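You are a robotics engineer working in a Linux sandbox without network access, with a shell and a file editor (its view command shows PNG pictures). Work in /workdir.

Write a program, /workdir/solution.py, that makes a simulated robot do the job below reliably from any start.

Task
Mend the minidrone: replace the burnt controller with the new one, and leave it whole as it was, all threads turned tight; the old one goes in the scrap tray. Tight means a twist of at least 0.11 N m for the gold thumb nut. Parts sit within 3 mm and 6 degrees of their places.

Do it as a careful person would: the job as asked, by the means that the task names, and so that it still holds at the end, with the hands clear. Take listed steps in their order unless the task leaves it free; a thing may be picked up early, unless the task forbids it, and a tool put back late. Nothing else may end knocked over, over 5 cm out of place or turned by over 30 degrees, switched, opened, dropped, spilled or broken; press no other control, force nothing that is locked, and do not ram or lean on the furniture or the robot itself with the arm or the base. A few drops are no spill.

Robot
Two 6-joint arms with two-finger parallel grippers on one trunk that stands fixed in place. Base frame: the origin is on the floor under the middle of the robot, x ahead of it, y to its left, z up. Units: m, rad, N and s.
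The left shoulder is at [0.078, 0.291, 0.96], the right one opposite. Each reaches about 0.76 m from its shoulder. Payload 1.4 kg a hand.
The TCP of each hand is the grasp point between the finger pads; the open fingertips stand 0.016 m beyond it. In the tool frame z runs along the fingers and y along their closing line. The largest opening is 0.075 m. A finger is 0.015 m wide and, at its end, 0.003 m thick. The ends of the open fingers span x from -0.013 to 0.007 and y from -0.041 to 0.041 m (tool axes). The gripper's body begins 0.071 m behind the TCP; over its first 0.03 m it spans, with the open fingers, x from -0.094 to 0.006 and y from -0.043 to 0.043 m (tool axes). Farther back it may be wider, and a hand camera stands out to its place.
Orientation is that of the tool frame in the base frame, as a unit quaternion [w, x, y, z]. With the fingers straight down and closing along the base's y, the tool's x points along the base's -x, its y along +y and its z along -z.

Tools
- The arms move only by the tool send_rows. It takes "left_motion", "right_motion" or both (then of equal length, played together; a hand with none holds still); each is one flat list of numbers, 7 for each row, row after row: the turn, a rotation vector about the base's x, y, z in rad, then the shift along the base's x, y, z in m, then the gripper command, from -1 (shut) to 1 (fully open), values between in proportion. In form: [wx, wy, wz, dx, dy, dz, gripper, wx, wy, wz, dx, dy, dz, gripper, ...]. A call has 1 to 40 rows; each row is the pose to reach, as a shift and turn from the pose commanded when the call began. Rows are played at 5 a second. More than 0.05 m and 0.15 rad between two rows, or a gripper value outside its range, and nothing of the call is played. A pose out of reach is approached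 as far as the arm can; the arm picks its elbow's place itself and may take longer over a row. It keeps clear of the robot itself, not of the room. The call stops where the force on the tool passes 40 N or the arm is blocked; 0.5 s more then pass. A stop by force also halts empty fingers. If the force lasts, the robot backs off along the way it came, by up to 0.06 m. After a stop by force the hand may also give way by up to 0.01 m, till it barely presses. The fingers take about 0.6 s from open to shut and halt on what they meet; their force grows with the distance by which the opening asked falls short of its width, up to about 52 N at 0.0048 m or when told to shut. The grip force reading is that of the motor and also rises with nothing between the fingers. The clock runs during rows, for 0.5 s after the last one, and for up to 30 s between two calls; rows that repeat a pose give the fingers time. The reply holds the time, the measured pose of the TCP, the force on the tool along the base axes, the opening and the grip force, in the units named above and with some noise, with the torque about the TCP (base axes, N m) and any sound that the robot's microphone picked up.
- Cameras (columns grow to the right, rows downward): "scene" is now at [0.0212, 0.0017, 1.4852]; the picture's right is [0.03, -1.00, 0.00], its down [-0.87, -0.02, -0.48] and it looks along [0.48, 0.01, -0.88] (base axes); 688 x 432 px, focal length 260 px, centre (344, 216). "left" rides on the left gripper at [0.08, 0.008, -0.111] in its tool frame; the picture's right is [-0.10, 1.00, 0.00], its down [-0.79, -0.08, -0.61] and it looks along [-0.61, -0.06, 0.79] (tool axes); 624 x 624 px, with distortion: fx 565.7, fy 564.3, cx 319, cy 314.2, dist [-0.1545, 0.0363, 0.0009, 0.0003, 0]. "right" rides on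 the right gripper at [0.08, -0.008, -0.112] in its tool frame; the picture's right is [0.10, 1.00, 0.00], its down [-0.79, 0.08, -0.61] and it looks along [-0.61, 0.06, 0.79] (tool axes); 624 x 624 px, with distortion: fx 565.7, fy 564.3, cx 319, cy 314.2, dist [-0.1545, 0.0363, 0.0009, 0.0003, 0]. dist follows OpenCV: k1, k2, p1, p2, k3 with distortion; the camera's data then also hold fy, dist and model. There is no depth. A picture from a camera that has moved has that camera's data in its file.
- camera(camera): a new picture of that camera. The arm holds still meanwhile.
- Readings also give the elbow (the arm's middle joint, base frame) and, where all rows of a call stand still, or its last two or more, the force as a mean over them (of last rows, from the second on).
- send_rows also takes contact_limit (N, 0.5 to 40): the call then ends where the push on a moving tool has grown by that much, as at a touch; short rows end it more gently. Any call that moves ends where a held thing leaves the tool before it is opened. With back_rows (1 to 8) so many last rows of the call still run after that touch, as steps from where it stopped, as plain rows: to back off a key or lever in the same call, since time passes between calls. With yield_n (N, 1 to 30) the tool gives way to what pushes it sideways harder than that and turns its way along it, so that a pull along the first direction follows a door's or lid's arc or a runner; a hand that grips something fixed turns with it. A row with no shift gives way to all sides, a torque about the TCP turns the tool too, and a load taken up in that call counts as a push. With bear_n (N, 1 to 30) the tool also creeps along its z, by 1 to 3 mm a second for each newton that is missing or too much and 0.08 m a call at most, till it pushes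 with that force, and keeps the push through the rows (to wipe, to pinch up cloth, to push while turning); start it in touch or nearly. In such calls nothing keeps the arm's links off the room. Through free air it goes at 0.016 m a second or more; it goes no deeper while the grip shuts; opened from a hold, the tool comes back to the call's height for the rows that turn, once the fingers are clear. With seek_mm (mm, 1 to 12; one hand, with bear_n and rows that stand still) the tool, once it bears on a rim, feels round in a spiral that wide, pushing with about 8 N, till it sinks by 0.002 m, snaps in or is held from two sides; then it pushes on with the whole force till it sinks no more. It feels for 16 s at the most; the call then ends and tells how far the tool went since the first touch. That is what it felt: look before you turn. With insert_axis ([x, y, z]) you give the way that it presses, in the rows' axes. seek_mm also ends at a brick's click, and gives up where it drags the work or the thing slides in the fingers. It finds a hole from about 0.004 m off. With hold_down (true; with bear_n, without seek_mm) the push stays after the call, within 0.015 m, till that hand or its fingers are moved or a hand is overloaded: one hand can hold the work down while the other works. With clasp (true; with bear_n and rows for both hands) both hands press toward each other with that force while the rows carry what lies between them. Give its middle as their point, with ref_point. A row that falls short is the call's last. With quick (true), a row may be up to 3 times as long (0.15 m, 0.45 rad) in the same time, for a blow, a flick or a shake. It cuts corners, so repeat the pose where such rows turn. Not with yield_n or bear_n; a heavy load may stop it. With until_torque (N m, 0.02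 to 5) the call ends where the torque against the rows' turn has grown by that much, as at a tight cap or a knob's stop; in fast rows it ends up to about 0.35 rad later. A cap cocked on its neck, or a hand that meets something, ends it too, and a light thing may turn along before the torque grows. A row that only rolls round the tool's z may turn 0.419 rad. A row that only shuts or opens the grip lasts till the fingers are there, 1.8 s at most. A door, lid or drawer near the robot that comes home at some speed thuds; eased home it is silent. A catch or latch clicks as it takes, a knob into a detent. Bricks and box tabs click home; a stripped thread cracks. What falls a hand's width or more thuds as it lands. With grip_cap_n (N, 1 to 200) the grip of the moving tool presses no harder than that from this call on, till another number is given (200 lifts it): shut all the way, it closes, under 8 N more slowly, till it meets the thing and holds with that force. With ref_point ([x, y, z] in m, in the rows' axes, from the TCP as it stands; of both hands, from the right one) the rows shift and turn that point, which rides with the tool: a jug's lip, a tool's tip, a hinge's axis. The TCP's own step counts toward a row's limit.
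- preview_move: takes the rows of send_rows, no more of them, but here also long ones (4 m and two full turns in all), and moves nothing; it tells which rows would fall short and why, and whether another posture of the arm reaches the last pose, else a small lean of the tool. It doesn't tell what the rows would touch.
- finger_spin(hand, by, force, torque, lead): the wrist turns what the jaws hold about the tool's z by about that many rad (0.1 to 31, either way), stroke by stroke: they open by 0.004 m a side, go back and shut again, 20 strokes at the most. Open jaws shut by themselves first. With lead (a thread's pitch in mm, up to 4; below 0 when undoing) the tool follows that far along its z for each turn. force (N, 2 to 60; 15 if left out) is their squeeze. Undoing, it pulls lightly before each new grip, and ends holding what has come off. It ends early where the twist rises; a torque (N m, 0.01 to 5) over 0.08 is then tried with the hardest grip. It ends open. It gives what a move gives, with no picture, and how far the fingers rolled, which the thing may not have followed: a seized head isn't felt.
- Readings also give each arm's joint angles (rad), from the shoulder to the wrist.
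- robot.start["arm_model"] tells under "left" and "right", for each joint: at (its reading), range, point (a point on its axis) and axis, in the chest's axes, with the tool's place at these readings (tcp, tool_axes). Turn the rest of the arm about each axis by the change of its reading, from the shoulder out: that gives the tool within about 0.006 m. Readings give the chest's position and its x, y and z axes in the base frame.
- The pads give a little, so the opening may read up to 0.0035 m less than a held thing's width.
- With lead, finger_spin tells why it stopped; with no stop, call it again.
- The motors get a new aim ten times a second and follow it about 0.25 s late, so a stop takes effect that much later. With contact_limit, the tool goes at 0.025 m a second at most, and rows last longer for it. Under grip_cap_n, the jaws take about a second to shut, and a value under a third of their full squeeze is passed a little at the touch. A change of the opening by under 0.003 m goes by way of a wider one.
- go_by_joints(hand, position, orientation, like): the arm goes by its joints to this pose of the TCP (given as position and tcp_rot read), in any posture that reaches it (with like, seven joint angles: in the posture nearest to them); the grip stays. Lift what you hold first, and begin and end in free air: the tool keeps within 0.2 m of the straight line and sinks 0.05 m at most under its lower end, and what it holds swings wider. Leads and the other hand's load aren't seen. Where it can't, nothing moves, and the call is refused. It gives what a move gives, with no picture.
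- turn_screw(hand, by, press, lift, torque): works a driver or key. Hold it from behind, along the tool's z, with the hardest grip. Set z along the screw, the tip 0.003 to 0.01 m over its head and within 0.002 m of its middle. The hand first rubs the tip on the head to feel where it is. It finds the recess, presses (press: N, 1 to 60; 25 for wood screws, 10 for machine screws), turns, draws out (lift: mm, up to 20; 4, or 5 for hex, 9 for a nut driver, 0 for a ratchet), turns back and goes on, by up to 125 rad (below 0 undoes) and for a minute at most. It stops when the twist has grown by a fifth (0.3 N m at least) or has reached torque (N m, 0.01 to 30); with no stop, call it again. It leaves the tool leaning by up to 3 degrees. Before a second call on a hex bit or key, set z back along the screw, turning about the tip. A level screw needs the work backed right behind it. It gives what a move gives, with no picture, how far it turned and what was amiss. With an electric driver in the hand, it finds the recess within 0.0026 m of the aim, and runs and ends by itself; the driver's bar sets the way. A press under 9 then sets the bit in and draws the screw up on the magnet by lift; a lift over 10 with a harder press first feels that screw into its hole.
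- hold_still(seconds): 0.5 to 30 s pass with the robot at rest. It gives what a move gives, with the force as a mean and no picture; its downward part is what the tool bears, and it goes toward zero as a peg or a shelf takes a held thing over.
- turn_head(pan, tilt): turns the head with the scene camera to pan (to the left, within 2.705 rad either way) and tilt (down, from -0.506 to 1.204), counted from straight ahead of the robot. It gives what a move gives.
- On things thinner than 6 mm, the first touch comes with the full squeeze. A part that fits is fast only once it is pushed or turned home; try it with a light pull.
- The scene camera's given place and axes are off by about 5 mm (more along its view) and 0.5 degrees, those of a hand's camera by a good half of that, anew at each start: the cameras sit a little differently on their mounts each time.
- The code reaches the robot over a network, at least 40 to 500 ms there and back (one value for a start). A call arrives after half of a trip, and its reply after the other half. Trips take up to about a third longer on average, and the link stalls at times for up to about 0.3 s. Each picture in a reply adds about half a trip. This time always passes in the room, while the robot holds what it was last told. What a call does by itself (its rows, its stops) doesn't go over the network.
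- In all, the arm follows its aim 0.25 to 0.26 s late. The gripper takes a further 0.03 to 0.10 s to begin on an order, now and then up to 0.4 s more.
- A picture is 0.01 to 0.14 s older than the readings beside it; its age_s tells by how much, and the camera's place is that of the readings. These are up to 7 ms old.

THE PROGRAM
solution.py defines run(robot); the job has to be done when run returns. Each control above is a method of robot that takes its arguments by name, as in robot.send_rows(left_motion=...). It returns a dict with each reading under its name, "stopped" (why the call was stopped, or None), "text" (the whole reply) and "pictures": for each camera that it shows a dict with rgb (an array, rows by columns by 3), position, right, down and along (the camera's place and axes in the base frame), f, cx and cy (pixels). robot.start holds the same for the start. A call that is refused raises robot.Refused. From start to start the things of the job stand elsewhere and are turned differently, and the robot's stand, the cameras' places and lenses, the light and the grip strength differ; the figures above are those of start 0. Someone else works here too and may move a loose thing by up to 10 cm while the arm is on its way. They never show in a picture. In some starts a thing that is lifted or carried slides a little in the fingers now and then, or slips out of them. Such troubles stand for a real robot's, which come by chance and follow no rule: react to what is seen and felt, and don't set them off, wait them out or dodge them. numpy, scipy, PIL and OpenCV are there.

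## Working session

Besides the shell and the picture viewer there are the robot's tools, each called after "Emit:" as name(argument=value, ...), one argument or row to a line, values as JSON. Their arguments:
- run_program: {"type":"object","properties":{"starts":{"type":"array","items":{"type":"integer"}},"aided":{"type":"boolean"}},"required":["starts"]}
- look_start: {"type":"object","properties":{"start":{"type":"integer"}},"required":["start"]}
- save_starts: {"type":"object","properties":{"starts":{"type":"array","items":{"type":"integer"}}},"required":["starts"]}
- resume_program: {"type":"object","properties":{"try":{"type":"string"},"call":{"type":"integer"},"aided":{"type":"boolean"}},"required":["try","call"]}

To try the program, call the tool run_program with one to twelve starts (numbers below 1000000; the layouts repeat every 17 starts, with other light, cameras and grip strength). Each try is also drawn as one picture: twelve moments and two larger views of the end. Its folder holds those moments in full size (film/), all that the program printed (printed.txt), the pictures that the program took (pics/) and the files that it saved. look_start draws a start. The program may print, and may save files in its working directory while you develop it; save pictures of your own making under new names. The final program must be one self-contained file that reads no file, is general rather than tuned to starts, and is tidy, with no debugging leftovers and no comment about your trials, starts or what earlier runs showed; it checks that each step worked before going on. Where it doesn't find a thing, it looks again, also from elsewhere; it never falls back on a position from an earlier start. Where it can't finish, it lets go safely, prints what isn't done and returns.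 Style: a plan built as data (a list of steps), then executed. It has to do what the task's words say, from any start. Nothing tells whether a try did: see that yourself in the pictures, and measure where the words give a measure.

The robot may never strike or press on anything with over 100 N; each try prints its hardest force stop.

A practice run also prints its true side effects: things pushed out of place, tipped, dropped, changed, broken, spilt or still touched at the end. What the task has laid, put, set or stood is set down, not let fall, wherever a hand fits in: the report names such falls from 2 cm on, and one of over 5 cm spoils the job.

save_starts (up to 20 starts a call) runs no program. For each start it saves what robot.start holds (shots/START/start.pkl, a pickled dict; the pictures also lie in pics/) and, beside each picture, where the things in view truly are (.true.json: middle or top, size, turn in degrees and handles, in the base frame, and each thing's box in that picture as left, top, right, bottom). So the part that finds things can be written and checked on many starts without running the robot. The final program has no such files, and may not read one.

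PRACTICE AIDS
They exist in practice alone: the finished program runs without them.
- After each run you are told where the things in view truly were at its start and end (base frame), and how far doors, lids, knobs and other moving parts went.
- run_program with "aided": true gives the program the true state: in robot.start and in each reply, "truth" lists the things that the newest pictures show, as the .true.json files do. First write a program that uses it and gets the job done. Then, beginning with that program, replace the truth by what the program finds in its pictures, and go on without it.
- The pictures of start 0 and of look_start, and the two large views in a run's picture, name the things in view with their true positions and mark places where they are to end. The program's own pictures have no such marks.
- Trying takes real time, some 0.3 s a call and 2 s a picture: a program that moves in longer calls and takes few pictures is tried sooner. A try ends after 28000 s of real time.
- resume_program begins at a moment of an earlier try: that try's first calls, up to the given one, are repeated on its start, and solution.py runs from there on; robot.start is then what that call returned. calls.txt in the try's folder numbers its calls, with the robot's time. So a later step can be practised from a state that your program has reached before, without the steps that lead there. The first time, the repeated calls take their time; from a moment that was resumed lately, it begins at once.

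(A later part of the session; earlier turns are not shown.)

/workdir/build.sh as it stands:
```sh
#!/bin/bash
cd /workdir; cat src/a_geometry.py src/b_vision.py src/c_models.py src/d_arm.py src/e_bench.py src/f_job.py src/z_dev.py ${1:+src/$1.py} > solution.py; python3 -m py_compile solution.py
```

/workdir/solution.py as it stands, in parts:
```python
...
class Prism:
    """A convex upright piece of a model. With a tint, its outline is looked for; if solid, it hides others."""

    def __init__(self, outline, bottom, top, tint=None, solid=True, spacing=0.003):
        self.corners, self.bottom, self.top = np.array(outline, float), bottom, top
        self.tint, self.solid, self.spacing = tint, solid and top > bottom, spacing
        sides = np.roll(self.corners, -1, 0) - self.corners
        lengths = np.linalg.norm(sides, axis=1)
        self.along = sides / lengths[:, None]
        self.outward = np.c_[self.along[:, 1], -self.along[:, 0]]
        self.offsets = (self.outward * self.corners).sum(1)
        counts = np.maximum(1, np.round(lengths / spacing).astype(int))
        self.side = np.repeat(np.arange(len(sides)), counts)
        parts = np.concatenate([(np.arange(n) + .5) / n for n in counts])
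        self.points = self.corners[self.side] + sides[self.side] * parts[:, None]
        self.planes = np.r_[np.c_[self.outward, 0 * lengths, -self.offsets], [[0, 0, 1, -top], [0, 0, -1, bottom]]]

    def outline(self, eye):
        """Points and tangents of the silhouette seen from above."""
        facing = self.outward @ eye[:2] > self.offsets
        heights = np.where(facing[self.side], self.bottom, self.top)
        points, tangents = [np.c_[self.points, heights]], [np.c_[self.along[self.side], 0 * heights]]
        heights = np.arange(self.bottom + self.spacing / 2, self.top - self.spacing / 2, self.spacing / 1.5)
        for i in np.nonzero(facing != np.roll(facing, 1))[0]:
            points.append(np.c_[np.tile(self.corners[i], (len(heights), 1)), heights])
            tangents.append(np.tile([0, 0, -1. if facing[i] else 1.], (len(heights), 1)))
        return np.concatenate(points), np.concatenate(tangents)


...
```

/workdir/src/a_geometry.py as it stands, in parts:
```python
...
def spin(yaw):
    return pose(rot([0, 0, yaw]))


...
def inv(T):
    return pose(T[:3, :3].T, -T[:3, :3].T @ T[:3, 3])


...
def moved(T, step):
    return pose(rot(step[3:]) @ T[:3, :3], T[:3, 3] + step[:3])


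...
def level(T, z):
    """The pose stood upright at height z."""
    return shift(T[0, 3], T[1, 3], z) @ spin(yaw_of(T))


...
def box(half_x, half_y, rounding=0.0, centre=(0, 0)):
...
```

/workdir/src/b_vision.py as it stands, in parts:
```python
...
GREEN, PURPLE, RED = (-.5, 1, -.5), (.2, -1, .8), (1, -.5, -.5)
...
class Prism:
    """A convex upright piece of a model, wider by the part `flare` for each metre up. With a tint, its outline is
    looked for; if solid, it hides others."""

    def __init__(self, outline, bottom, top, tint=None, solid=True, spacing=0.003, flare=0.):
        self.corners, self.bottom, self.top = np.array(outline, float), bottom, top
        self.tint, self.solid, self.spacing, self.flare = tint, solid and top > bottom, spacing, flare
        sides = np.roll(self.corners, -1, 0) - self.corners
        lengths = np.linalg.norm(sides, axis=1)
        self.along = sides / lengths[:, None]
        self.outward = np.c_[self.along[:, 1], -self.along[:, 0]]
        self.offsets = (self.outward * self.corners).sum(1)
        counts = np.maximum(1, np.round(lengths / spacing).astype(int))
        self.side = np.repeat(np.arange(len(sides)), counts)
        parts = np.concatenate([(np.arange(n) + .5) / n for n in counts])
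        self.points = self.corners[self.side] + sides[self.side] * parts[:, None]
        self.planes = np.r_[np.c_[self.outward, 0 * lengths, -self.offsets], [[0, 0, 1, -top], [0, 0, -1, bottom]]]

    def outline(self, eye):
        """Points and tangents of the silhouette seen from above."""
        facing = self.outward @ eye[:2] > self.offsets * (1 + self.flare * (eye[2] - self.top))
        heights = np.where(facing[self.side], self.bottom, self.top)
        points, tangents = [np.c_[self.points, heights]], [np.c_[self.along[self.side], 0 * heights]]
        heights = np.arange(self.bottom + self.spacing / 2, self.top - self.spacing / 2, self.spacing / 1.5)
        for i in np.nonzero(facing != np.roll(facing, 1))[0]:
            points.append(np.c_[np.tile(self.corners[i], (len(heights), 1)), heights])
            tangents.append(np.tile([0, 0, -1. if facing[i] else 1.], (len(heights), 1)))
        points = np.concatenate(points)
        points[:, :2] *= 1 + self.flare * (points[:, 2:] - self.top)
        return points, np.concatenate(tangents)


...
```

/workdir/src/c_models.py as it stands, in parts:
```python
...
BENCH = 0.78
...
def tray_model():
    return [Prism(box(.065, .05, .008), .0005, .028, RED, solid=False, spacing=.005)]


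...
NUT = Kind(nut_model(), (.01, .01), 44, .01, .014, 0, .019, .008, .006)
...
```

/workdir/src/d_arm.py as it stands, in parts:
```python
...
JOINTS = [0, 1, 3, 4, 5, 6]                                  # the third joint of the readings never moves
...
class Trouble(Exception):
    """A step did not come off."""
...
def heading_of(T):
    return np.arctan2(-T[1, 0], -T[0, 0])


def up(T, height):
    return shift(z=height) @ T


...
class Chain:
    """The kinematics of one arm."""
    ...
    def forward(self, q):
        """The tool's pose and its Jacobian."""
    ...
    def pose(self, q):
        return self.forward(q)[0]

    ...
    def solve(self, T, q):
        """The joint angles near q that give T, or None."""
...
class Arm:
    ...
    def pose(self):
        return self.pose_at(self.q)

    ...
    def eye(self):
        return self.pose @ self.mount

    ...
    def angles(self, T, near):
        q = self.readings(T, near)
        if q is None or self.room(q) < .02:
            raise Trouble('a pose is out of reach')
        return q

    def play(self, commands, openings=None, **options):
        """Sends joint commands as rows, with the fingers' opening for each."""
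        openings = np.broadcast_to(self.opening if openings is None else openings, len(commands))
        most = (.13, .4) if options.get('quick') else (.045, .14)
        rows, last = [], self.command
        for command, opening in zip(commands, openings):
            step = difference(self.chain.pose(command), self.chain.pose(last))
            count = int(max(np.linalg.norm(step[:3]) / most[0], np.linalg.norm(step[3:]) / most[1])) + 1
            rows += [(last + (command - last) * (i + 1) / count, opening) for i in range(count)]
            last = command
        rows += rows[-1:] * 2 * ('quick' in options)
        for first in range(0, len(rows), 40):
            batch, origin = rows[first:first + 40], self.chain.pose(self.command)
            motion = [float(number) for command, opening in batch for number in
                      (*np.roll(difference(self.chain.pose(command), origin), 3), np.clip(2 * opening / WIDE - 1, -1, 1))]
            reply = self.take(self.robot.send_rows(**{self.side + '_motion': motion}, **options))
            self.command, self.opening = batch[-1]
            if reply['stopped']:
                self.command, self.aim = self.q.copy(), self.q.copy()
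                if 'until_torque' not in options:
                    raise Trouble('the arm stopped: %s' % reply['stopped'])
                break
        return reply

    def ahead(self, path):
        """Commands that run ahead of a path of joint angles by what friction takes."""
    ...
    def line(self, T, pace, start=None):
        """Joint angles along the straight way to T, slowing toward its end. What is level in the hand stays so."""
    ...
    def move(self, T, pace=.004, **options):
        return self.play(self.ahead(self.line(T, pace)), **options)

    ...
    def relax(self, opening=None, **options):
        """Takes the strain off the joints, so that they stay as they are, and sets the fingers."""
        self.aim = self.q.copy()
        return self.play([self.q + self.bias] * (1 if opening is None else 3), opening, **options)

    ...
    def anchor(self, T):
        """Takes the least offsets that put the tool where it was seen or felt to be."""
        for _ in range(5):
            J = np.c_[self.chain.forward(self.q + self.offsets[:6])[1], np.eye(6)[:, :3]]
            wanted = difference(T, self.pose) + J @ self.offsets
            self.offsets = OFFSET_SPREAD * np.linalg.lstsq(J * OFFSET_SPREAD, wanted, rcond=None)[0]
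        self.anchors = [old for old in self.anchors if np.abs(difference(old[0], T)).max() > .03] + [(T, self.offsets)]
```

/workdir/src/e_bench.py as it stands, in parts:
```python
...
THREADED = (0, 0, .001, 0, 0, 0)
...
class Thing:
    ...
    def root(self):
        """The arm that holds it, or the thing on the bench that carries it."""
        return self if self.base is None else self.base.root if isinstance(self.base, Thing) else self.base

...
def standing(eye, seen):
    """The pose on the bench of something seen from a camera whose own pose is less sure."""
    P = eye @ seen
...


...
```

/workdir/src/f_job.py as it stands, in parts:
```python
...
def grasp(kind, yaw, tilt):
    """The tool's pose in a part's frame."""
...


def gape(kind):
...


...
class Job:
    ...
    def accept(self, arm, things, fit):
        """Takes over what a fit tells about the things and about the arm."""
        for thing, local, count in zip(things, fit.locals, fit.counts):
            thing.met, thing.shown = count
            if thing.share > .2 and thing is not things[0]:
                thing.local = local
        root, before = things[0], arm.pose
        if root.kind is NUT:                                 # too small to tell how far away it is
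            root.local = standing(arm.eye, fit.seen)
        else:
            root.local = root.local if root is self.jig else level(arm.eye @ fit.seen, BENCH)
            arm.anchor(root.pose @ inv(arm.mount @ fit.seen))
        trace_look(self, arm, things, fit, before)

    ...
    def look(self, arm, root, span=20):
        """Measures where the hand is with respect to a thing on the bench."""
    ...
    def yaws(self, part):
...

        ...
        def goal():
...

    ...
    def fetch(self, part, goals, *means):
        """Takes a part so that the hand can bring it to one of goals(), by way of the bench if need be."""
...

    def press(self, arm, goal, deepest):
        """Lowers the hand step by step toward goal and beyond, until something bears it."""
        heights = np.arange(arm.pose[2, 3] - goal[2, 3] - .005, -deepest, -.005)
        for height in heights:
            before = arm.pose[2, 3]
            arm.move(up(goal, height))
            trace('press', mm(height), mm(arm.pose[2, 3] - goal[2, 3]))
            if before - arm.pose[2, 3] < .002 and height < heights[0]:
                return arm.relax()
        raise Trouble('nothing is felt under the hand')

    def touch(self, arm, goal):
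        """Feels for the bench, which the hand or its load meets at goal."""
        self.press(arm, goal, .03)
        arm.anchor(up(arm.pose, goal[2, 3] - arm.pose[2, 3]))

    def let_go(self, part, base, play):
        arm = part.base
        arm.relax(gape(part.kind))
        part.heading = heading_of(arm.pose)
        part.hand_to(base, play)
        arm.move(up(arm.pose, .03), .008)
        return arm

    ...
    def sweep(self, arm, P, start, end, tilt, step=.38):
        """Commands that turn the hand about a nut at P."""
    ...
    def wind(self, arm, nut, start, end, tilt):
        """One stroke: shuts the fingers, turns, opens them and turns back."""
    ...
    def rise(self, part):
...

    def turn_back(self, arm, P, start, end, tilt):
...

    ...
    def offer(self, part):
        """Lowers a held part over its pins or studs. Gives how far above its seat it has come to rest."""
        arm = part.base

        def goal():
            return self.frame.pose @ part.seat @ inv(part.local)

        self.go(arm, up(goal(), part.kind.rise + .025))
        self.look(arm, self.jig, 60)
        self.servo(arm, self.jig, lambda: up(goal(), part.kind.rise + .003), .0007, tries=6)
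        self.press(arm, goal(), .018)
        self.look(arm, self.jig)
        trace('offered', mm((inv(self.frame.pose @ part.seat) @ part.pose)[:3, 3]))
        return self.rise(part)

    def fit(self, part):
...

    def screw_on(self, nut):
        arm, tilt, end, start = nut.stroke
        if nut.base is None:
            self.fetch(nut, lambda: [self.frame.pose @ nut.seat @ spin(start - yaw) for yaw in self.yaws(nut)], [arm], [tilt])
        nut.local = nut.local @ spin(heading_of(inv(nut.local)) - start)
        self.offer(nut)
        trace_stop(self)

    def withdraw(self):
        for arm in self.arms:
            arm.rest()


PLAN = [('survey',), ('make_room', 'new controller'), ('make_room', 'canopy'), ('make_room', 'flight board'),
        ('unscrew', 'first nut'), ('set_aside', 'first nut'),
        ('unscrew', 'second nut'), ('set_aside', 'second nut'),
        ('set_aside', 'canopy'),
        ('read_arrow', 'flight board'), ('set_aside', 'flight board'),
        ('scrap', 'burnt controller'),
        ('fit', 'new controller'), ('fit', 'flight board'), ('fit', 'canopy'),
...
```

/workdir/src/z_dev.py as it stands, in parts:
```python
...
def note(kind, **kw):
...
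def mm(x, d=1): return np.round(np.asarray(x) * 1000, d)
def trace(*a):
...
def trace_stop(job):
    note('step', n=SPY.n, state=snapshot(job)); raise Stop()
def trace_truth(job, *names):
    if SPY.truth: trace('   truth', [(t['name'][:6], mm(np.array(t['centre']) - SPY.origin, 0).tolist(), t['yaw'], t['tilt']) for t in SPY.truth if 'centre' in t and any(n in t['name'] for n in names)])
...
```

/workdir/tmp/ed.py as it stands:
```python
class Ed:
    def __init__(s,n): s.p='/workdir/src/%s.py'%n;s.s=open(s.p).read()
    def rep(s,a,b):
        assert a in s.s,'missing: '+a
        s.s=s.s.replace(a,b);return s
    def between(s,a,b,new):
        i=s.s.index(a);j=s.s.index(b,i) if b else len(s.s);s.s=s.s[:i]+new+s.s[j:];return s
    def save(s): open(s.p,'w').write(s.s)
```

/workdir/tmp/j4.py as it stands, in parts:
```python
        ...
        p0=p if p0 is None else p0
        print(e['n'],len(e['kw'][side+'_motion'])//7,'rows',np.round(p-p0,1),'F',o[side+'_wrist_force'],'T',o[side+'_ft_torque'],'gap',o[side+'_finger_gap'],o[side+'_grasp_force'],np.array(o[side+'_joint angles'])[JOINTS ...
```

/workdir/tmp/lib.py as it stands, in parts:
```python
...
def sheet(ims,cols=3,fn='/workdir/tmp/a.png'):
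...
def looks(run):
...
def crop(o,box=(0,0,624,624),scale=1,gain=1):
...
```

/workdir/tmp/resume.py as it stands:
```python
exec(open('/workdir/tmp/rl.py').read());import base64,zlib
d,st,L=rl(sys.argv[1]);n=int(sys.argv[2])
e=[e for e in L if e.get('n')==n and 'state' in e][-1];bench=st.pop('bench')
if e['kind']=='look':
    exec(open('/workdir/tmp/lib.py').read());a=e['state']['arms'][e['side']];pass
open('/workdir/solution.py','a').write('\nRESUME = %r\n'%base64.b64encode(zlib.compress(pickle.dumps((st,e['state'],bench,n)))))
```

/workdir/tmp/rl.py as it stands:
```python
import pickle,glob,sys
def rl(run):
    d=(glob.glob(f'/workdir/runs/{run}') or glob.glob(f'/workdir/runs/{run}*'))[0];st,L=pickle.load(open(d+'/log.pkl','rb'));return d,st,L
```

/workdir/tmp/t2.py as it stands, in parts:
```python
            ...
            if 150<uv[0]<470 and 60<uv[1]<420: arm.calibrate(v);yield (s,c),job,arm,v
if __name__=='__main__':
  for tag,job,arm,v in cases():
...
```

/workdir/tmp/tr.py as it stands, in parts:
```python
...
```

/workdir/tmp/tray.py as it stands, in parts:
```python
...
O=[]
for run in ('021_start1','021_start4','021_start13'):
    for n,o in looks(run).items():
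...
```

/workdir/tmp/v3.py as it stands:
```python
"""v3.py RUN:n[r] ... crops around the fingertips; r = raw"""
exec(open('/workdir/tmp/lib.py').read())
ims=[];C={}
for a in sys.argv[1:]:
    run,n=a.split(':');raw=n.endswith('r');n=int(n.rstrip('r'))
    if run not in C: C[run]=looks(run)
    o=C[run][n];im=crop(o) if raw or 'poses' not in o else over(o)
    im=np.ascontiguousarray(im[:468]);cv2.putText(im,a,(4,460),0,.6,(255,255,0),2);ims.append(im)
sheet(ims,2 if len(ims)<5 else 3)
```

View /workdir/tmp/a.png

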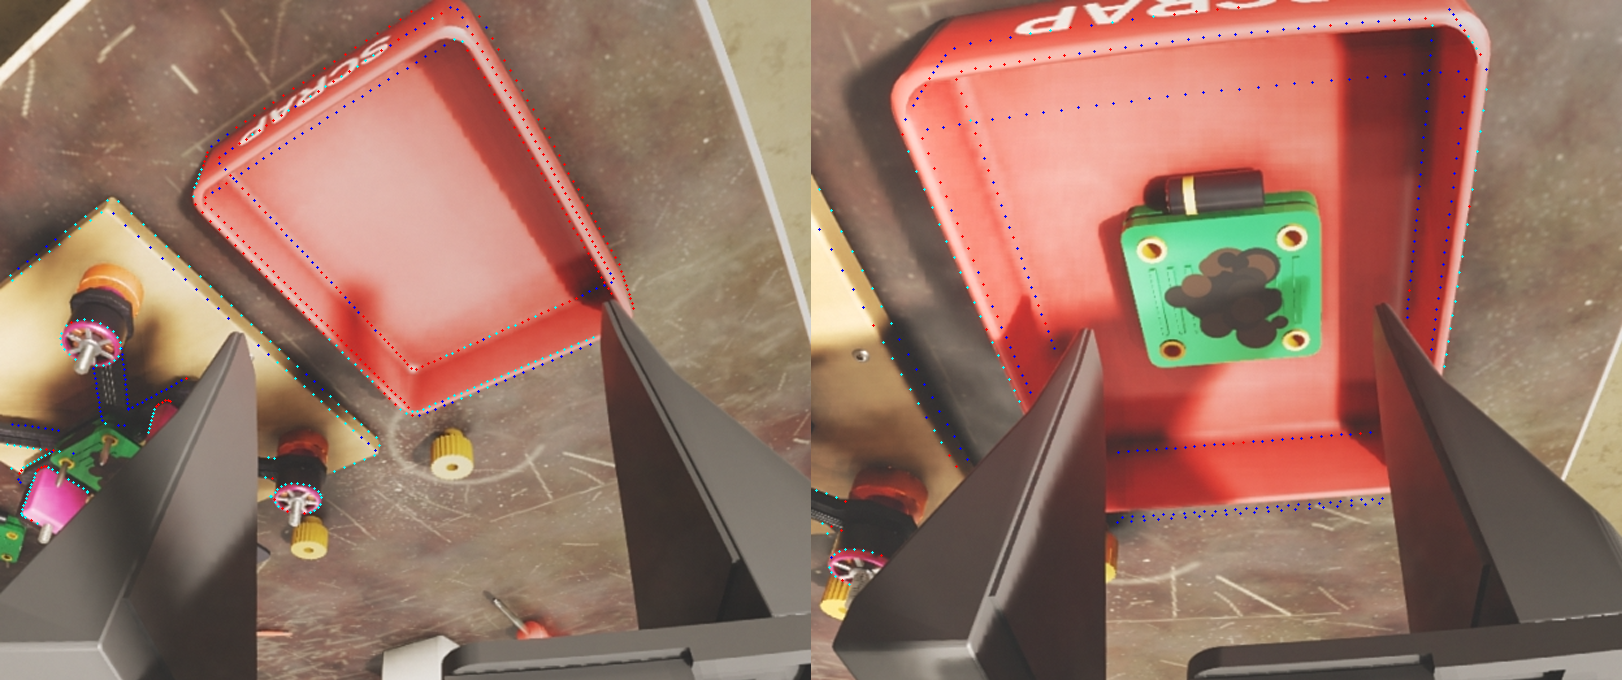

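```bash
cd /workdir && python3 - <<'E'
exec(open('tmp/ed.py').read())
e=Ed('b_vision')
e.rep('''"""A convex upright piece of a model, wider by the part `flare` for each metre up. With a tint, its outline is
    looked for; if solid, it hides others."""''','''"""A convex upright piece of a model. With a tint, its outline is looked for; if solid, it hides others."""''')
e.rep("spacing=0.003, flare=0.):","spacing=0.003):")
e.rep("self.spacing, self.flare = tint, solid and top > bottom, spacing, flare","self.spacing = tint, solid and top > bottom, spacing")
e.rep(" * (1 + self.flare * (eye[2] - self.top))\n","\n")
e.rep("        points = np.concatenate(points)\n        points[:, :2] *= 1 + self.flare * (points[:, 2:] - self.top)\n        return points, np.concatenate(tangents)\n","        return np.concatenate(points), np.concatenate(tangents)\n")
e.save()
Ed('c_models').rep("Prism(box(.065, .05, .008), .0005, .028, RED","Prism(box(.065, .05, .006), .001, .027, RED").save()
e=Ed('f_job')
e.between("    def screw_on(","    def withdraw(",'''    def screw_on(self, nut):
        arm, tilt, end, start = nut.stroke
        if nut.base is None:
            self.fetch(nut, lambda: [self.frame.pose @ nut.seat @ spin(start - yaw) for yaw in self.yaws(nut)], [arm], [tilt])
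        nut.local = nut.local @ spin(heading_of(inv(nut.local)) - start)
        self.offer(nut)
        trace_truth(self, 'nut')
        P = level(nut.pose, nut.pose[2, 3])
        arm.play(arm.ahead(arm.line(up(P @ grasp(NUT, start, tilt), -.006), .004)) + self.sweep(arm, up(P, -.006), start, end, tilt), quick=True)
        self.look(arm, self.jig)
        trace('turned', mm((inv(self.frame.pose @ nut.seat) @ nut.pose)[:3, 3])); trace_truth(self, 'nut')
        arm.relax(gape(NUT)); nut.base, nut.local, nut.play = self.frame, up(nut.seat, self.rise(nut)), THREADED
        self.look(arm, self.jig); trace('open', mm(self.rise(nut))); trace_truth(self, 'nut')
        self.turn_back(arm, level(nut.pose, nut.pose[2, 3]), end, start, tilt)
        for _ in range(4):
            self.wind(arm, nut, start, end, tilt); trace_truth(self, 'nut')
        trace_stop(self)

''')
e.save()
E
./build.sh; python3 tmp/resume.py 021_start1 247
```

```text
(no output)
```

Emit:
resume_program(
  try="021_start1",
  call=247,
  aided=true,
)

```text
start 1: the program ran to its end; ended at 562 s after 13 calls; force stops 0; side effects: none; picture: runs/022_start1/film.png
truly, at the start (base frame, m): new controller middle [0.407, -0.203, 0.784], turned -63.0 degrees; purple flight board middle [0.384, -0.04, 0.82], turned -90.0 degrees; canopy plate middle [0.384, -0.04, 0.842], turned -90.0 degrees; gold thumb nut middle [0.384, 0.002, 0.844], turned -90.0 degrees; gold thumb nut middle [0.384, -0.082, 0.844], turned -90.0 degrees; burnt controller middle [0.384, -0.036, 0.811], turned -90.0 degrees; scrap tray top [0.371, 0.132, 0.784], turned 90.0 degrees; scrap tray middle [0.371, 0.132, 0.794], turned -90.0 degrees; minidrone frame middle [0.384, -0.04, 0.815], turned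 -90.0 degrees; orange left-turning propeller middle [0.576, -0.2, 0.783], turned -171.0 degrees; orange right-turning propeller middle [0.561, -0.342, 0.783], turned -134.0 degrees
truly, at the end (base frame, m): new controller middle [0.384, -0.035, 0.811], turned -90.0 degrees; purple flight board middle [0.383, -0.039, 0.82], turned -90.0 degrees; canopy plate middle [0.384, -0.039, 0.842], turned -90.0 degrees; gold thumb nut middle [0.484, 0.074, 0.789], turned -46.0 degrees; gold thumb nut middle [0.508, -0.031, 0.789], turned -89.0 degrees; burnt controller middle [0.369, 0.134, 0.788], turned 0.0 degrees; scrap tray top [0.371, 0.132, 0.784], turned 90.0 degrees; minidrone frame middle [0.384, -0.04, 0.815], turned -90.0 degrees; orange left-turning propeller middle [0.576, -0.2, 0.783], turned -171.0 degrees; scrap tray middle [0.371, 0.132, 0.794], turned -90.0 degrees; white parts tray middle [0.726, -0.076, 0.797], turned 92.0 degrees; red screwdriver middle [0.701, 0.014, 0.792], turned 175.0 degrees; steel tweezers middle [0.772, 0.079, 0.782], turned 96.0 degrees; green left-turning propeller middle [0.665, -0.291, 0.783], turned 152.0 degrees; rubber battery pad middle [0.83, -0.056, 0.781], turned 90.0 degrees; 250 mm cable tie middle [0.858, -0.018, 0.783], turned 6.0 degrees
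truly, parts that move: arm switch turns from -16 (shut) to 16 (open) degrees: -16 at the start, -16 to -16 on the way, -16 at the end
```

```bash
cd /workdir && python3 tmp/tr.py 022_start1 -l -r; python3 tmp/v3.py 022_start1:249 022_start1:251 022_start1:253 022_start1:260
```

```text
247 ===== screw_on first nut t=0.0
249 find first nut False 0.83 0.06
249 look first nut fir:38/46 jump [-0. 0.1 -0.1]
249 route first nut right [-0. -42. 54.] 1.63 0.71
251 look first nut fir:39/46 jump [-3.6 -3.8 7.3]
253 look first nut fir:38/46 jump [-4.1 -4.4 6.9]
253 servo [1.4 -0. 0.4 -1.8 0.2 4.3]
254 press 21.5 22.7 | 16.5 13.7 | 11.5 12.8
260 weak look 20 [[11.8056 46.]]
260 weak look 90 [[17.1203 46.]]
260 FAIL look:907 < servo:1085 < straddle:1104 < pick:1132 < fetch:1154 < screw_on:1346 <run_path>.Trouble: the first nut is not where it was
```

```bash
cd /workdir && cat > tmp/j5.py <<'E'
"""command vs reading per call (needs 'play' notes): j5.py RUN lo hi"""
exec(open('/workdir/tmp/lib.py').read())
d,st,L=rl(sys.argv[1]);lo,hi=map(int,sys.argv[2:4]);last=None
for e in L:
    if e['kind']=='play' and lo<=e['n']<=hi:
        r=lambda x:np.round(x*1e3).astype(int);last=last or e
        print(e['n'],e['side'][0],'daim',r(e['aim']-last['aim']),'dq',r(e['q']-last['q']),'aim-q',r(e['aim']-e['q']),'cmd-q',r(e['command']-e['q']),'bias',r(e['bias']));last=e
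E
python3 - <<'E'
exec(open('tmp/ed.py').read())
Ed('d_arm').rep("            self.command, self.opening = batch[-1]\n","            self.command, self.opening = batch[-1]\n            trace_play(self)\n").save()
Ed('z_dev').rep("def trace_truth(","def trace_play(a): note('play', n=SPY.n, side=a.side, aim=a.aim.copy(), q=a.q.copy(), command=a.command.copy(), bias=a.bias.copy())\ndef trace_truth(").save()
E
python3 tmp/j4.py 022_start1 250 260; python3 - <<'E'
exec(open('/workdir/tmp/lib.py').read())
d,st,L=rl('022_start1');ch=Chain(st,'right')
a=[e for e in L if e['kind']=='look' and e['n']==253][0]['state']['arms']['right'];cmd=a['command'];P=ch.pose(cmd);print('bias',a['bias'],'cmd-q',cmd-a['q'])
for e in L:
    if e['kind']=='call' and e['name']=='send_rows' and e['n']>253:
        r=np.array(e['kw']['right_motion']).reshape(-1,7)[-1];P=moved(P,np.r_[r[3:6],r[:3]]);c=ch.solve(P,cmd);q=np.array(e['o']['right_joint angles'])[JOINTS];print(e['n'],'dcmd',np.round((c-cmd)*1e3),'cmd-q',np.round((c-q)*1e3));cmd=c
E
```

```text
250 15 rows [0. 0. 0.] F [3.4, 1.9, 0.3] T [-0.03, 0.13, 0.08] gap 0.0748 0.1 [ 0.553  0.941  0.929  0.935  1.52  -0.194] 
252 13 rows [ -2.6  -2.5 -23.7] F [0.3, -0.8, -0.1] T [-0.01, 0.02, -0.01] gap 0.0342 0.1 [ 0.552  0.92   1.059  0.813  1.517 -0.201] 
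254 3 rows [ -3.4  -2.9 -27.5] F [7.2, 3.3, 0.3] T [-0.06, 0.06, 0.04] gap 0.0342 0.1 [ 0.553  0.922  1.073  0.799  1.518 -0.199] 
255 3 rows [ -5.   -3.5 -36.7] F [2.0, 0.4, 1.4] T [-0.02, 0.04, 0.03] gap 0.0342 0.1 [ 0.553  0.923  1.105  0.768  1.517 -0.199] 
256 3 rows [ -3.5  -2.  -37.4] F [0.7, 0.0, 2.3] T [-0.04, 0.1, 0.02] gap 0.0342 0.0 [ 0.553  0.925  1.108  0.756  1.517 -0.199] 
257 1 rows [ -3.1  -2.4 -36.3] F [-0.6, 0.1, -0.8] T [0.05, 0.0, 0.03] gap 0.0342 0.0 [ 0.553  0.923  1.108  0.757  1.517 -0.201] 
258 12 rows [ -3.9  -4.5 -13.8] F [-1.0, -0.5, -3.0] T [0.02, -0.12, 0.06] gap 0.0342 0.1 [ 0.55   0.904  1.051  0.841  1.517 -0.192] 
259 13 rows [-3.4 -2.9 -6.4] F [-2.9, -1.2, -0.1] T [0.01, -0.02, -0.02] gap 0.0342 0.0 [ 0.552  0.89   1.047  0.846  1.515 -0.192] 
bias [-0.    -0.001 -0.009  0.001  0.001  0.002] cmd-q [ 0.     0.    -0.011  0.     0.001  0.004]
254 dcmd [  3. -31.  39. -39.   1.   3.] cmd-q [  2. -32.  16. -24.   0.   5.]
255 dcmd [ -0.  54.   9. -15.  -0.  -0.] cmd-q [ 2. 21. -7. -8.  1.  5.]
256 dcmd [  0.  14.   9. -15.   0.   0.] cmd-q [  2.  34.  -2. -11.   1.   5.]
257 dcmd [ -2. -34.  -8.  11.  -0.  -4.] cmd-q [ 0.  1. -9. -1.  1.  4.]
258 dcmd [ -6. -55. -75. 107.  -5.  19.] cmd-q [ -3. -35. -27.  23.  -4.  14.]
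259 dcmd [  6.  28.  15. -16.   4. -15.] cmd-q [ 1.  7. -8.  2.  2. -1.]
```

View /workdir/tmp/a.png

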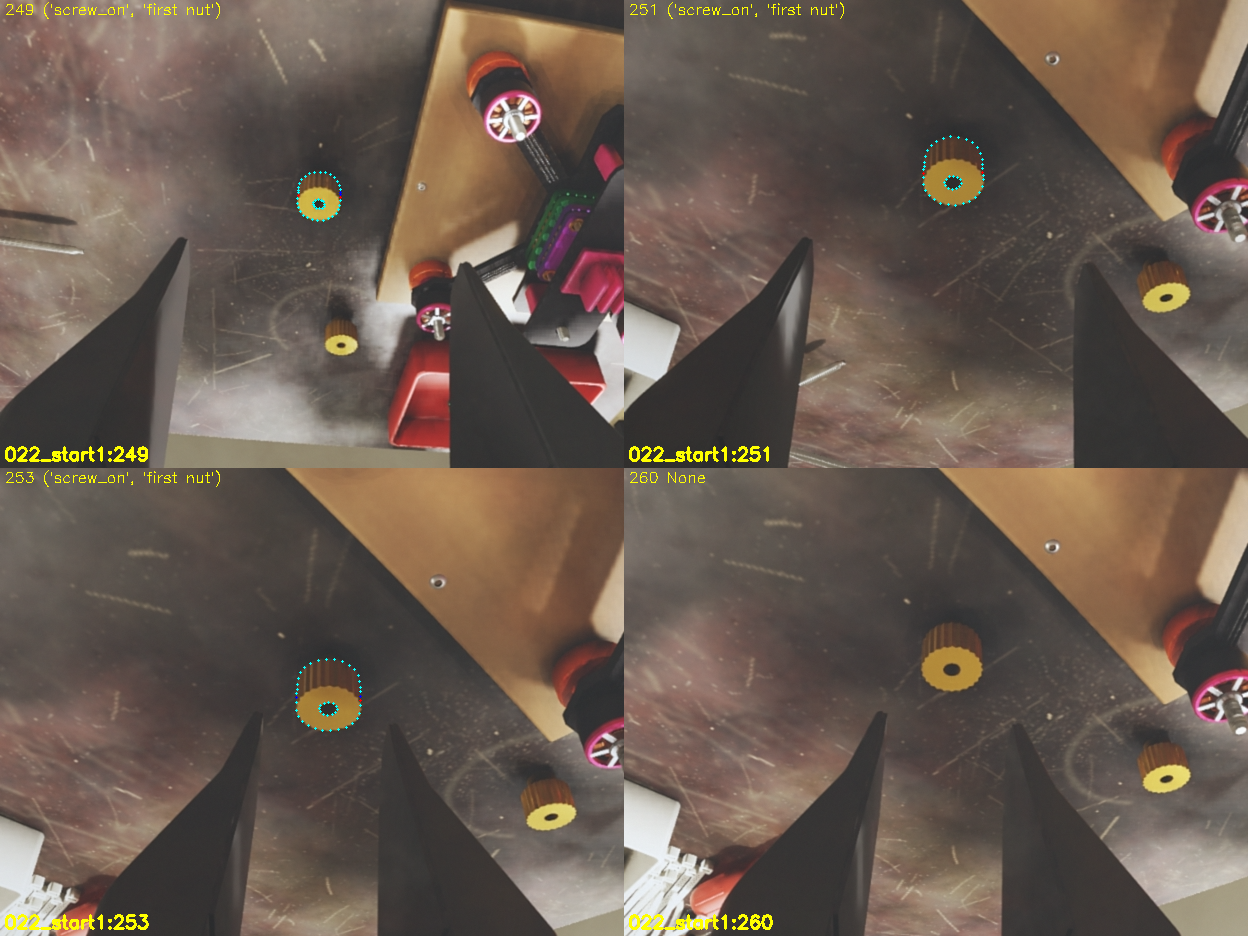

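```bash
cd /workdir && cat > tmp/fr.py <<'E'
exec(open('/workdir/tmp/lib.py').read())
def replay(run):
    d,st,L=rl(run);ch={s:Chain(st,s) for s in('left','right')};cmd={s:np.array(st[s+'_joint angles'])[JOINTS] for s in ch};P={s:ch[s].pose(cmd[s]) for s in ch};Q=dict(cmd);out=[]
    for e in L:
        if e['kind']=='call' and e['name']=='send_rows':
            s=[k for k in e['kw'] if 'motion' in k][0].split('_')[0];R=np.array(e['kw'][s+'_motion']).reshape(-1,7);o=e['o'];q=np.array(o[s+'_joint angles'])[JOINTS]
            if any('out of reach' in k for k in o): break
            qs=[cmd[s]]
            for r in R:
                T=moved(P[s],np.r_[r[3:6],r[:3]]);cmd[s]=ch[s].solve(T,cmd[s]);qs.append(cmd[s])
            P[s]=T;J=ch[s].forward(q)[1]
            out.append(dict(run=run,n=e['n'],side=s,cmds=np.array(qs),q0=Q[s],q=q,lag=cmd[s]-q,tau=J.T@np.r_[o[s+'_wrist_force'],o[s+'_ft_torque']],quick='quick' in e['kw'],stopped=o['stopped'],t=o['time_s']))
            Q[s]=q
            if o['stopped']: cmd[s]=q;P[s]=ch[s].pose(q)
    return out
if __name__=='__main__':
    D=sum((replay(r) for r in('021_start1','021_start13','021_start4','021_start6')),[])
    X=np.array([np.r_[d['lag'],1] for d in D]);Y=np.array([d['tau'] for d in D]);K=np.linalg.lstsq(X,Y,rcond=None)[0];print(len(D));print(np.round(K.T,1),(Y-X@K).std(0))
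    for d in D:
        if d['run']=='021_start1' and len(d['cmds'])<=7 and 100<d['n']<220: print(d['n'],len(d['cmds'])-1,'dcmd',np.round((d['cmds'][-1]-d['cmds'][0])[1:4]*1e3),'dq',np.round((d['q']-d['q0'])[1:4]*1e3),'lag',np.round(d['lag'][1:4]*1e3),'tau',np.round(d['tau'][1:4],2))
E
python3 tmp/fr.py
```

```text
352
[[-35.2   0.3  -1.5  -0.8   1.1  -8.1   0. ]
 [-17.5  -4.3 -37.4  14.7   0.6   7.2  -0.1]
 [-22.   18.3 -55.4  14.3  -3.7  13.7   0.1]
 [-17.2  24.5 -29.6  11.1  -2.8   7.2   0.1]
 [ 14.1   0.2   1.5   1.1  -5.4   4.6  -0. ]
 [ -9.6   1.1  -2.3  -1.6   2.1  -9.5  -0. ]] [0.273 0.516 0.631 0.434 0.093 0.135]
102 3 dcmd [0. 0. 0.] dq [ 0.  3. -3.] lag [ 24.   8. -13.] tau [-1.79 -0.86  0.19]
106 6 dcmd [ 16.  20. -37.] dq [ 19.  16. -37.] lag [ 27.  13. -18.] tau [-1.02 -0.84 -0.27]
107 3 dcmd [  7.   8. -15.] dq [  7.   8. -14.] lag [ 27.  12. -19.] tau [-0.81 -0.53 -0.07]
108 3 dcmd [  8.   7. -15.] dq [  5.  11. -15.] lag [ 30.   8. -19.] tau [-0.71 -0.24  0.17]
109 3 dcmd [  8.   7. -15.] dq [  5.   9. -16.] lag [ 33.   6. -18.] tau [-1.02 -0.61 -0.04]
110 3 dcmd [  8.   6. -14.] dq [ 6.  1. -5.] lag [ 35.  11. -27.] tau [-1.88 -1.04  0.02]
111 4 dcmd [-66.   1.  40.] dq [-4. -3.  5.] lag [-27.  16.   8.] tau [-1.02 -1.74 -1.18]
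112 3 dcmd [0. 0. 0.] dq [0. 0. 0.] lag [-27.  16.   8.] tau [-0.39 -1.49 -1.28]
121 5 dcmd [ 15.  20. -32.] dq [ 18.  18. -29.] lag [ 25.  12. -20.] tau [-1.49 -1.07 -0.16]
123 3 dcmd [0. 0. 0.] dq [ 1.  0. -4.] lag [ 24.  12. -16.] tau [-2.12 -1.27  0.04]
127 6 dcmd [ 34.  18. -52.] dq [ 32.  12. -48.] lag [ 21.  10. -20.] tau [-0.57 -0.33  0.11]
128 3 dcmd [ 15.   7. -22.] dq [ 14.   5. -18.] lag [ 22.  12. -24.] tau [-0.8  -0.28  0.24]
129 3 dcmd [ 15.   6. -22.] dq [ 3.  0. -3.] lag [ 34.  18. -42.] tau [-1.93 -1.21  0.1 ]
130 3 dcmd [-42. -34.  56.] dq [-3. -1.  3.] lag [ -5. -14.  11.] tau [0.21 0.55 0.28]
131 3 dcmd [0. 0. 0.] dq [0. 0. 2.] lag [ -5. -14.   9.] tau [0.54 0.71 0.28]
143 5 dcmd [ 13.  19. -30.] dq [ 19.   9. -19.] lag [ 26.  21. -23.] tau [-1.18 -0.75 -0.1 ]
145 3 dcmd [0. 0. 0.] dq [ -1.   9. -11.] lag [ 27.  12. -12.] tau [-2.49 -1.52 -0.13]
151 6 dcmd [ 28.  16. -44.] dq [ 19.  14. -29.] lag [ 30.  21. -37.] tau [-1.72 -1.11 -0.02]
152 3 dcmd [ -5. -35.  54.] dq [ 0. -1.  2.] lag [ 25. -13.  15.] tau [-0.29  0.91  0.82]
153 3 dcmd [0. 0. 0.] dq [0. 0. 0.] lag [ 25. -13.  15.] tau [0.01 0.99 0.76]
165 3 dcmd [0. 0. 0.] dq [ 0.  9. -8.] lag [ 21.   7. -14.] tau [-1.76 -1.36 -0.18]
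181 5 dcmd [ 10.  15. -30.] dq [ 11.   9. -24.] lag [ 23.  11. -21.] tau [-0.83 -0.63 -0.1 ]
182 3 dcmd [  8.   9. -17.] dq [  3.  12. -21.] lag [ 28.   8. -16.] tau [-0.48 -0.51 -0.17]
183 3 dcmd [  8.   8. -17.] dq [  9.  11. -16.] lag [ 27.   5. -17.] tau [-0.72 -0.41  0.04]
184 3 dcmd [  8.   8. -16.] dq [ 12.   3. -14.] lag [ 24.  10. -19.] tau [-0.71 -0.63 -0.16]
185 3 dcmd [  9.   8. -16.] dq [  4.   7. -12.] lag [ 28.  11. -23.] tau [-1.84 -1.06  0.09]
186 3 dcmd [-28. -18.  41.] dq [-2. -2.  1.] lag [ 3. -6. 16.] tau [-0.36 -0.46 -0.23]
188 3 dcmd [0. 0. 0.] dq [0. 0. 0.] lag [ 3. -6. 16.] tau [-0.52 -0.65 -0.35]
199 3 dcmd [0. 0. 0.] dq [ 6.  0. -2.] lag [ 16.   9. -11.] tau [-1.03 -0.78 -0.07]
213 4 dcmd [ 11.  16. -29.] dq [ 10.  12. -24.] lag [ 26.  13. -21.] tau [-0.04  0.21  0.26]
214 3 dcmd [  8.   9. -17.] dq [  9.   9. -18.] lag [ 25.  13. -19.] tau [-0.87 -0.58 -0.03]
215 3 dcmd [  8.   8. -17.] dq [  5.  10. -14.] lag [ 28.  11. -22.] tau [-1.34 -0.94 -0.11]
216 3 dcmd [  8.   8. -16.] dq [ 2.  0. -1.] lag [ 35.  19. -37.] tau [-2.93 -1.89 -0.07]
217 4 dcmd [-45. -40.  54.] dq [-3. -2.  5.] lag [ -7. -19.  12.] tau [0.35 0.66 0.37]
219 3 dcmd [0. 0. 0.] dq [ 0. -1.  0.] lag [ -7. -18.  12.] tau [0.59 0.73 0.34]
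```

```bash
cd /workdir && python3 - <<'E'
exec(open('tmp/ed.py').read())
e=Ed('f_job')
e.rep("""        if root.kind is NUT:                                 # too small to tell how far away it is
            root.local = standing(arm.eye, fit.seen)
""","""        if root.kind is NUT:                                 # its size tells only roughly how far away it is
            height = (arm.eye @ fit.seen)[2, 3] - BENCH
            arm.anchor(up(arm.pose, np.clip(height, -.003, .003) - height))
            root.local = standing(arm.eye, fit.seen)
""")
e.between("    def press(","    def let_go(",'''    def press(self, arm, goal, deepest):
        """Lowers the hand step by step toward goal and beyond. Tells whether something has come to bear it."""
        heights = [arm.pose[2, 3] - goal[2, 3]]
        for aim in np.arange(heights[0] - .005, -deepest, -.005):
            arm.move(up(goal, aim))
            heights.append(arm.pose[2, 3] - goal[2, 3])
            trace('press', mm(aim), mm(heights[-1]))
            if len(heights) > 2 and heights[-3] - heights[-1] < .004:
                return arm.relax()
        arm.relax()

    def touch(self, arm, goal):
        """Feels for the bench, which the hand or its load meets at goal."""
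        if not self.press(arm, goal, .035):
            raise Trouble('the bench is not felt under the hand')
        arm.anchor(up(arm.pose, goal[2, 3] - arm.pose[2, 3]))

''')
e.rep("self.press(arm, goal(), .018)","self.press(arm, goal(), .008)")
e.save()
E
./build.sh; python3 tmp/resume.py 021_start1 247
```

```text
(no output)
```

Emit:
resume_program(
  try="021_start1",
  call=247,
  aided=true,
)

```text
start 1: the program ran to its end; ended at 577 s after 25 calls; force stops 0; side effects: none; picture: runs/023_start1/film.png
truly, at the start (base frame, m): new controller middle [0.407, -0.203, 0.784], turned -63.0 degrees; purple flight board middle [0.384, -0.04, 0.82], turned -90.0 degrees; canopy plate middle [0.384, -0.04, 0.842], turned -90.0 degrees; gold thumb nut middle [0.384, 0.002, 0.844], turned -90.0 degrees; gold thumb nut middle [0.384, -0.082, 0.844], turned -90.0 degrees; burnt controller middle [0.384, -0.036, 0.811], turned -90.0 degrees; scrap tray top [0.371, 0.132, 0.784], turned 90.0 degrees; scrap tray middle [0.371, 0.132, 0.794], turned -90.0 degrees; minidrone frame middle [0.384, -0.04, 0.815], turned -90.0 degrees; orange left-turning propeller middle [0.576, -0.2, 0.783], turned -171.0 degrees; orange right-turning propeller middle [0.561, -0.342, 0.783], turned -134.0 degrees
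truly, at the end (base frame, m): new controller middle [0.384, -0.035, 0.811], turned -90.0 degrees; purple flight board middle [0.383, -0.039, 0.82], turned -90.0 degrees; canopy plate middle [0.384, -0.039, 0.842], turned -90.0 degrees; gold thumb nut middle [0.484, 0.074, 0.789], turned -46.0 degrees; gold thumb nut middle [0.508, -0.031, 0.789], turned -89.0 degrees; burnt controller middle [0.369, 0.134, 0.788], turned 0.0 degrees; scrap tray top [0.371, 0.132, 0.784], turned 90.0 degrees; minidrone frame middle [0.384, -0.04, 0.815], turned -90.0 degrees; orange left-turning propeller middle [0.576, -0.2, 0.783], turned -171.0 degrees; scrap tray middle [0.371, 0.132, 0.794], turned -90.0 degrees; white parts tray middle [0.726, -0.076, 0.797], turned 92.0 degrees; red screwdriver middle [0.701, 0.014, 0.792], turned 175.0 degrees; steel tweezers middle [0.772, 0.079, 0.782], turned 96.0 degrees; rubber battery pad middle [0.83, -0.056, 0.781], turned 90.0 degrees; 250 mm cable tie middle [0.858, -0.018, 0.783], turned 6.0 degrees; 250 mm cable tie middle [0.857, 0.006, 0.783], turned 6.0 degrees
```

```bash
cd /workdir && python3 tmp/tr.py 023_start1 -l -r
```

```text
247 ===== screw_on first nut t=0.0
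249 find first nut False 0.82 0.06
249 look first nut fir:37/46 jump [0. -0. 0.]
249 route first nut right [-0. -42. 54.] 1.63 0.71
251 look first nut fir:34/46 jump [-1.4 -1.5 6.3]
253 look first nut fir:35/46 jump [-1.8 -1.9 3.2]
253 servo [1.1 -0.2 2.5 1.7 -0.7 0.1]
254 press 23.6 26.1 | 18.6 20.4 | 13.6 15.9 | 8.6 11.3 | 3.6 5.3 | -1.4 -0.3 | -6.4 -4.1 | -11.4 -4.5 | -16.4 -4.8
266 look first nut fir:33/46 jump [-0.2 -0.2 0.3]
266 servo [-0.8 -1.6 3.1 2.2 -5.6 0.2]
268 look first nut fir:32/46 jump [0.1 0.1 -0.1]
268 servo [0.8 -0.5 1.9 5.2 -4.6 0.4]
272 weak look 20 [[18.1068 46.]]
272 weak look 90 [[19.5136 46.]]
272 FAIL look:910 < straddle:1113 < pick:1135 < fetch:1157 < screw_on:1350 <run_path>.Trouble: the first nut is not where it was
```

```bash
cd /workdir && python3 - <<'E'
exec(open('/workdir/tmp/lib.py').read())
K=looks('023_start1');ims=[crop(K[n],(200,150,440,400),3) for n in (268,272)];sheet(ims,2)
E
python3 tmp/j5.py 023_start1 250 275
```

```text
250 r daim [0 0 0 0 0 0] dq [0 0 0 0 0 0] aim-q [ 0 -2 -3 -4 -4 -1] cmd-q [  7  18   5 -19  13  12] bias [-1 -3 -7  1  1 -1]
252 r daim [   2    5  125 -129    0    2] dq [   0   -3  124 -130   -5   -1] aim-q [ 1  6 -2 -2  1  1] cmd-q [ 1  3 -9 -1  2  0] bias [-1 -3 -7  1  1 -1]
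254 r daim [  1  -3  16 -14   0   1] dq [  1   0  10 -13   0   0] aim-q [ 1  3  4 -3  2  2] cmd-q [  5 -21  11 -20   4   5] bias [ 0  1 -9 -1  2 -1]
255 r daim [  0   6   9 -15   0   0] dq [  0   3  17 -22  -1   0] aim-q [ 0  6 -4  3  2  2] cmd-q [  5  29   3 -13   5   5] bias [ 0  1 -9 -1  2 -1]
256 r daim [  0   6   9 -15   0   0] dq [  1   7   6 -13   1   0] aim-q [ 0  5 -1  1  1  2] cmd-q [  4  34   5 -15   3   5] bias [ 0  1 -9 -1  2 -1]
257 r daim [  0   6   8 -15   0   0] dq [  0   5  10 -14   0   0] aim-q [ 0  7 -3  1  1  1] cmd-q [  4  36   4 -16   3   5] bias [ 0  1 -9 -1  2 -1]
258 r daim [  0   7   8 -14   0   0] dq [  0  12   2 -12  -1   0] aim-q [ 0  2  3 -2  2  1] cmd-q [  4  31  10 -18   4   5] bias [ 0  1 -9 -1  2 -1]
259 r daim [  0   7   7 -14   0   0] dq [  1   7   9 -16   0   0] aim-q [-1  2  1  0  2  1] cmd-q [  3  31   8 -17   5   4] bias [ 0  1 -9 -1  2 -1]
260 r daim [  0   7   7 -14   0   0] dq [  0   5   7 -13   0   0] aim-q [-1  4  1 -1  2  1] cmd-q [  3  33   8 -18   4   4] bias [ 0  1 -9 -1  2 -1]
261 r daim [  0   8   6 -14   0   0] dq [ 0  1  0 -1  1  0] aim-q [ -1  11   8 -14   1   1] cmd-q [  3  40  14 -31   4   4] bias [ 0  1 -9 -1  2 -1]
262 r daim [  0   8   6 -14   0   0] dq [ 0  0  1 -1  1 -1] aim-q [ -1  19  12 -27   0   2] cmd-q [  3  47  19 -43   2   5] bias [ 0  1 -9 -1  2 -1]
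263 r daim [  1 -19 -12  27   0  -2] dq [-1 -4 -1  2  0  0] aim-q [ 1  4  1 -2  0  0] cmd-q [ 1  4 -8 -3  2  0] bias [ 0  1 -9 -1  2 -1]
264 r daim [ -1 -35 -48  88   0   2] dq [ -5 -16 -53  83   0   1] aim-q [  4 -16   6   3   0   1] cmd-q [ -3 -43 -17  18   3  16] bias [ 0  1 -9 -1  2 -1]
265 r daim [0 0 0 0 0 0] dq [  4 -24  10   2   1   1] aim-q [ 0  8 -3  1 -1  0] cmd-q [  0   9 -12   1   1   0] bias [ 0  1 -9 -1  2 -1]
267 r daim [  2  10 -18   8   0   2] dq [  0  14 -21   7  -3   0] aim-q [2 4 0 3 3 2] cmd-q [  2  10 -11   3   4   1] bias [  0   6 -11   0   1  -1]
269 r daim [  0  21  18 -39   0   0] dq [  1  29  17 -33  -2   0] aim-q [ 2 -5  2 -4  5  2] cmd-q [  5  31   6 -18   7   5] bias [  1   8 -11   2   3   1]
270 r daim [ 0  3  3 -6  0  0] dq [ 0  1  3 -7  0  0] aim-q [ 2 -3  2 -3  4  2] cmd-q [  5  33   7 -17   7   5] bias [  1   8 -11   2   3   1]
271 r daim [-2  3 -2  3 -4 -2] dq [ 0 -3  2  0  1  0] aim-q [ 0  3 -2  0 -1  0] cmd-q [  2  11 -12   2   2   1] bias [  1   8 -11   2   3   1]
```

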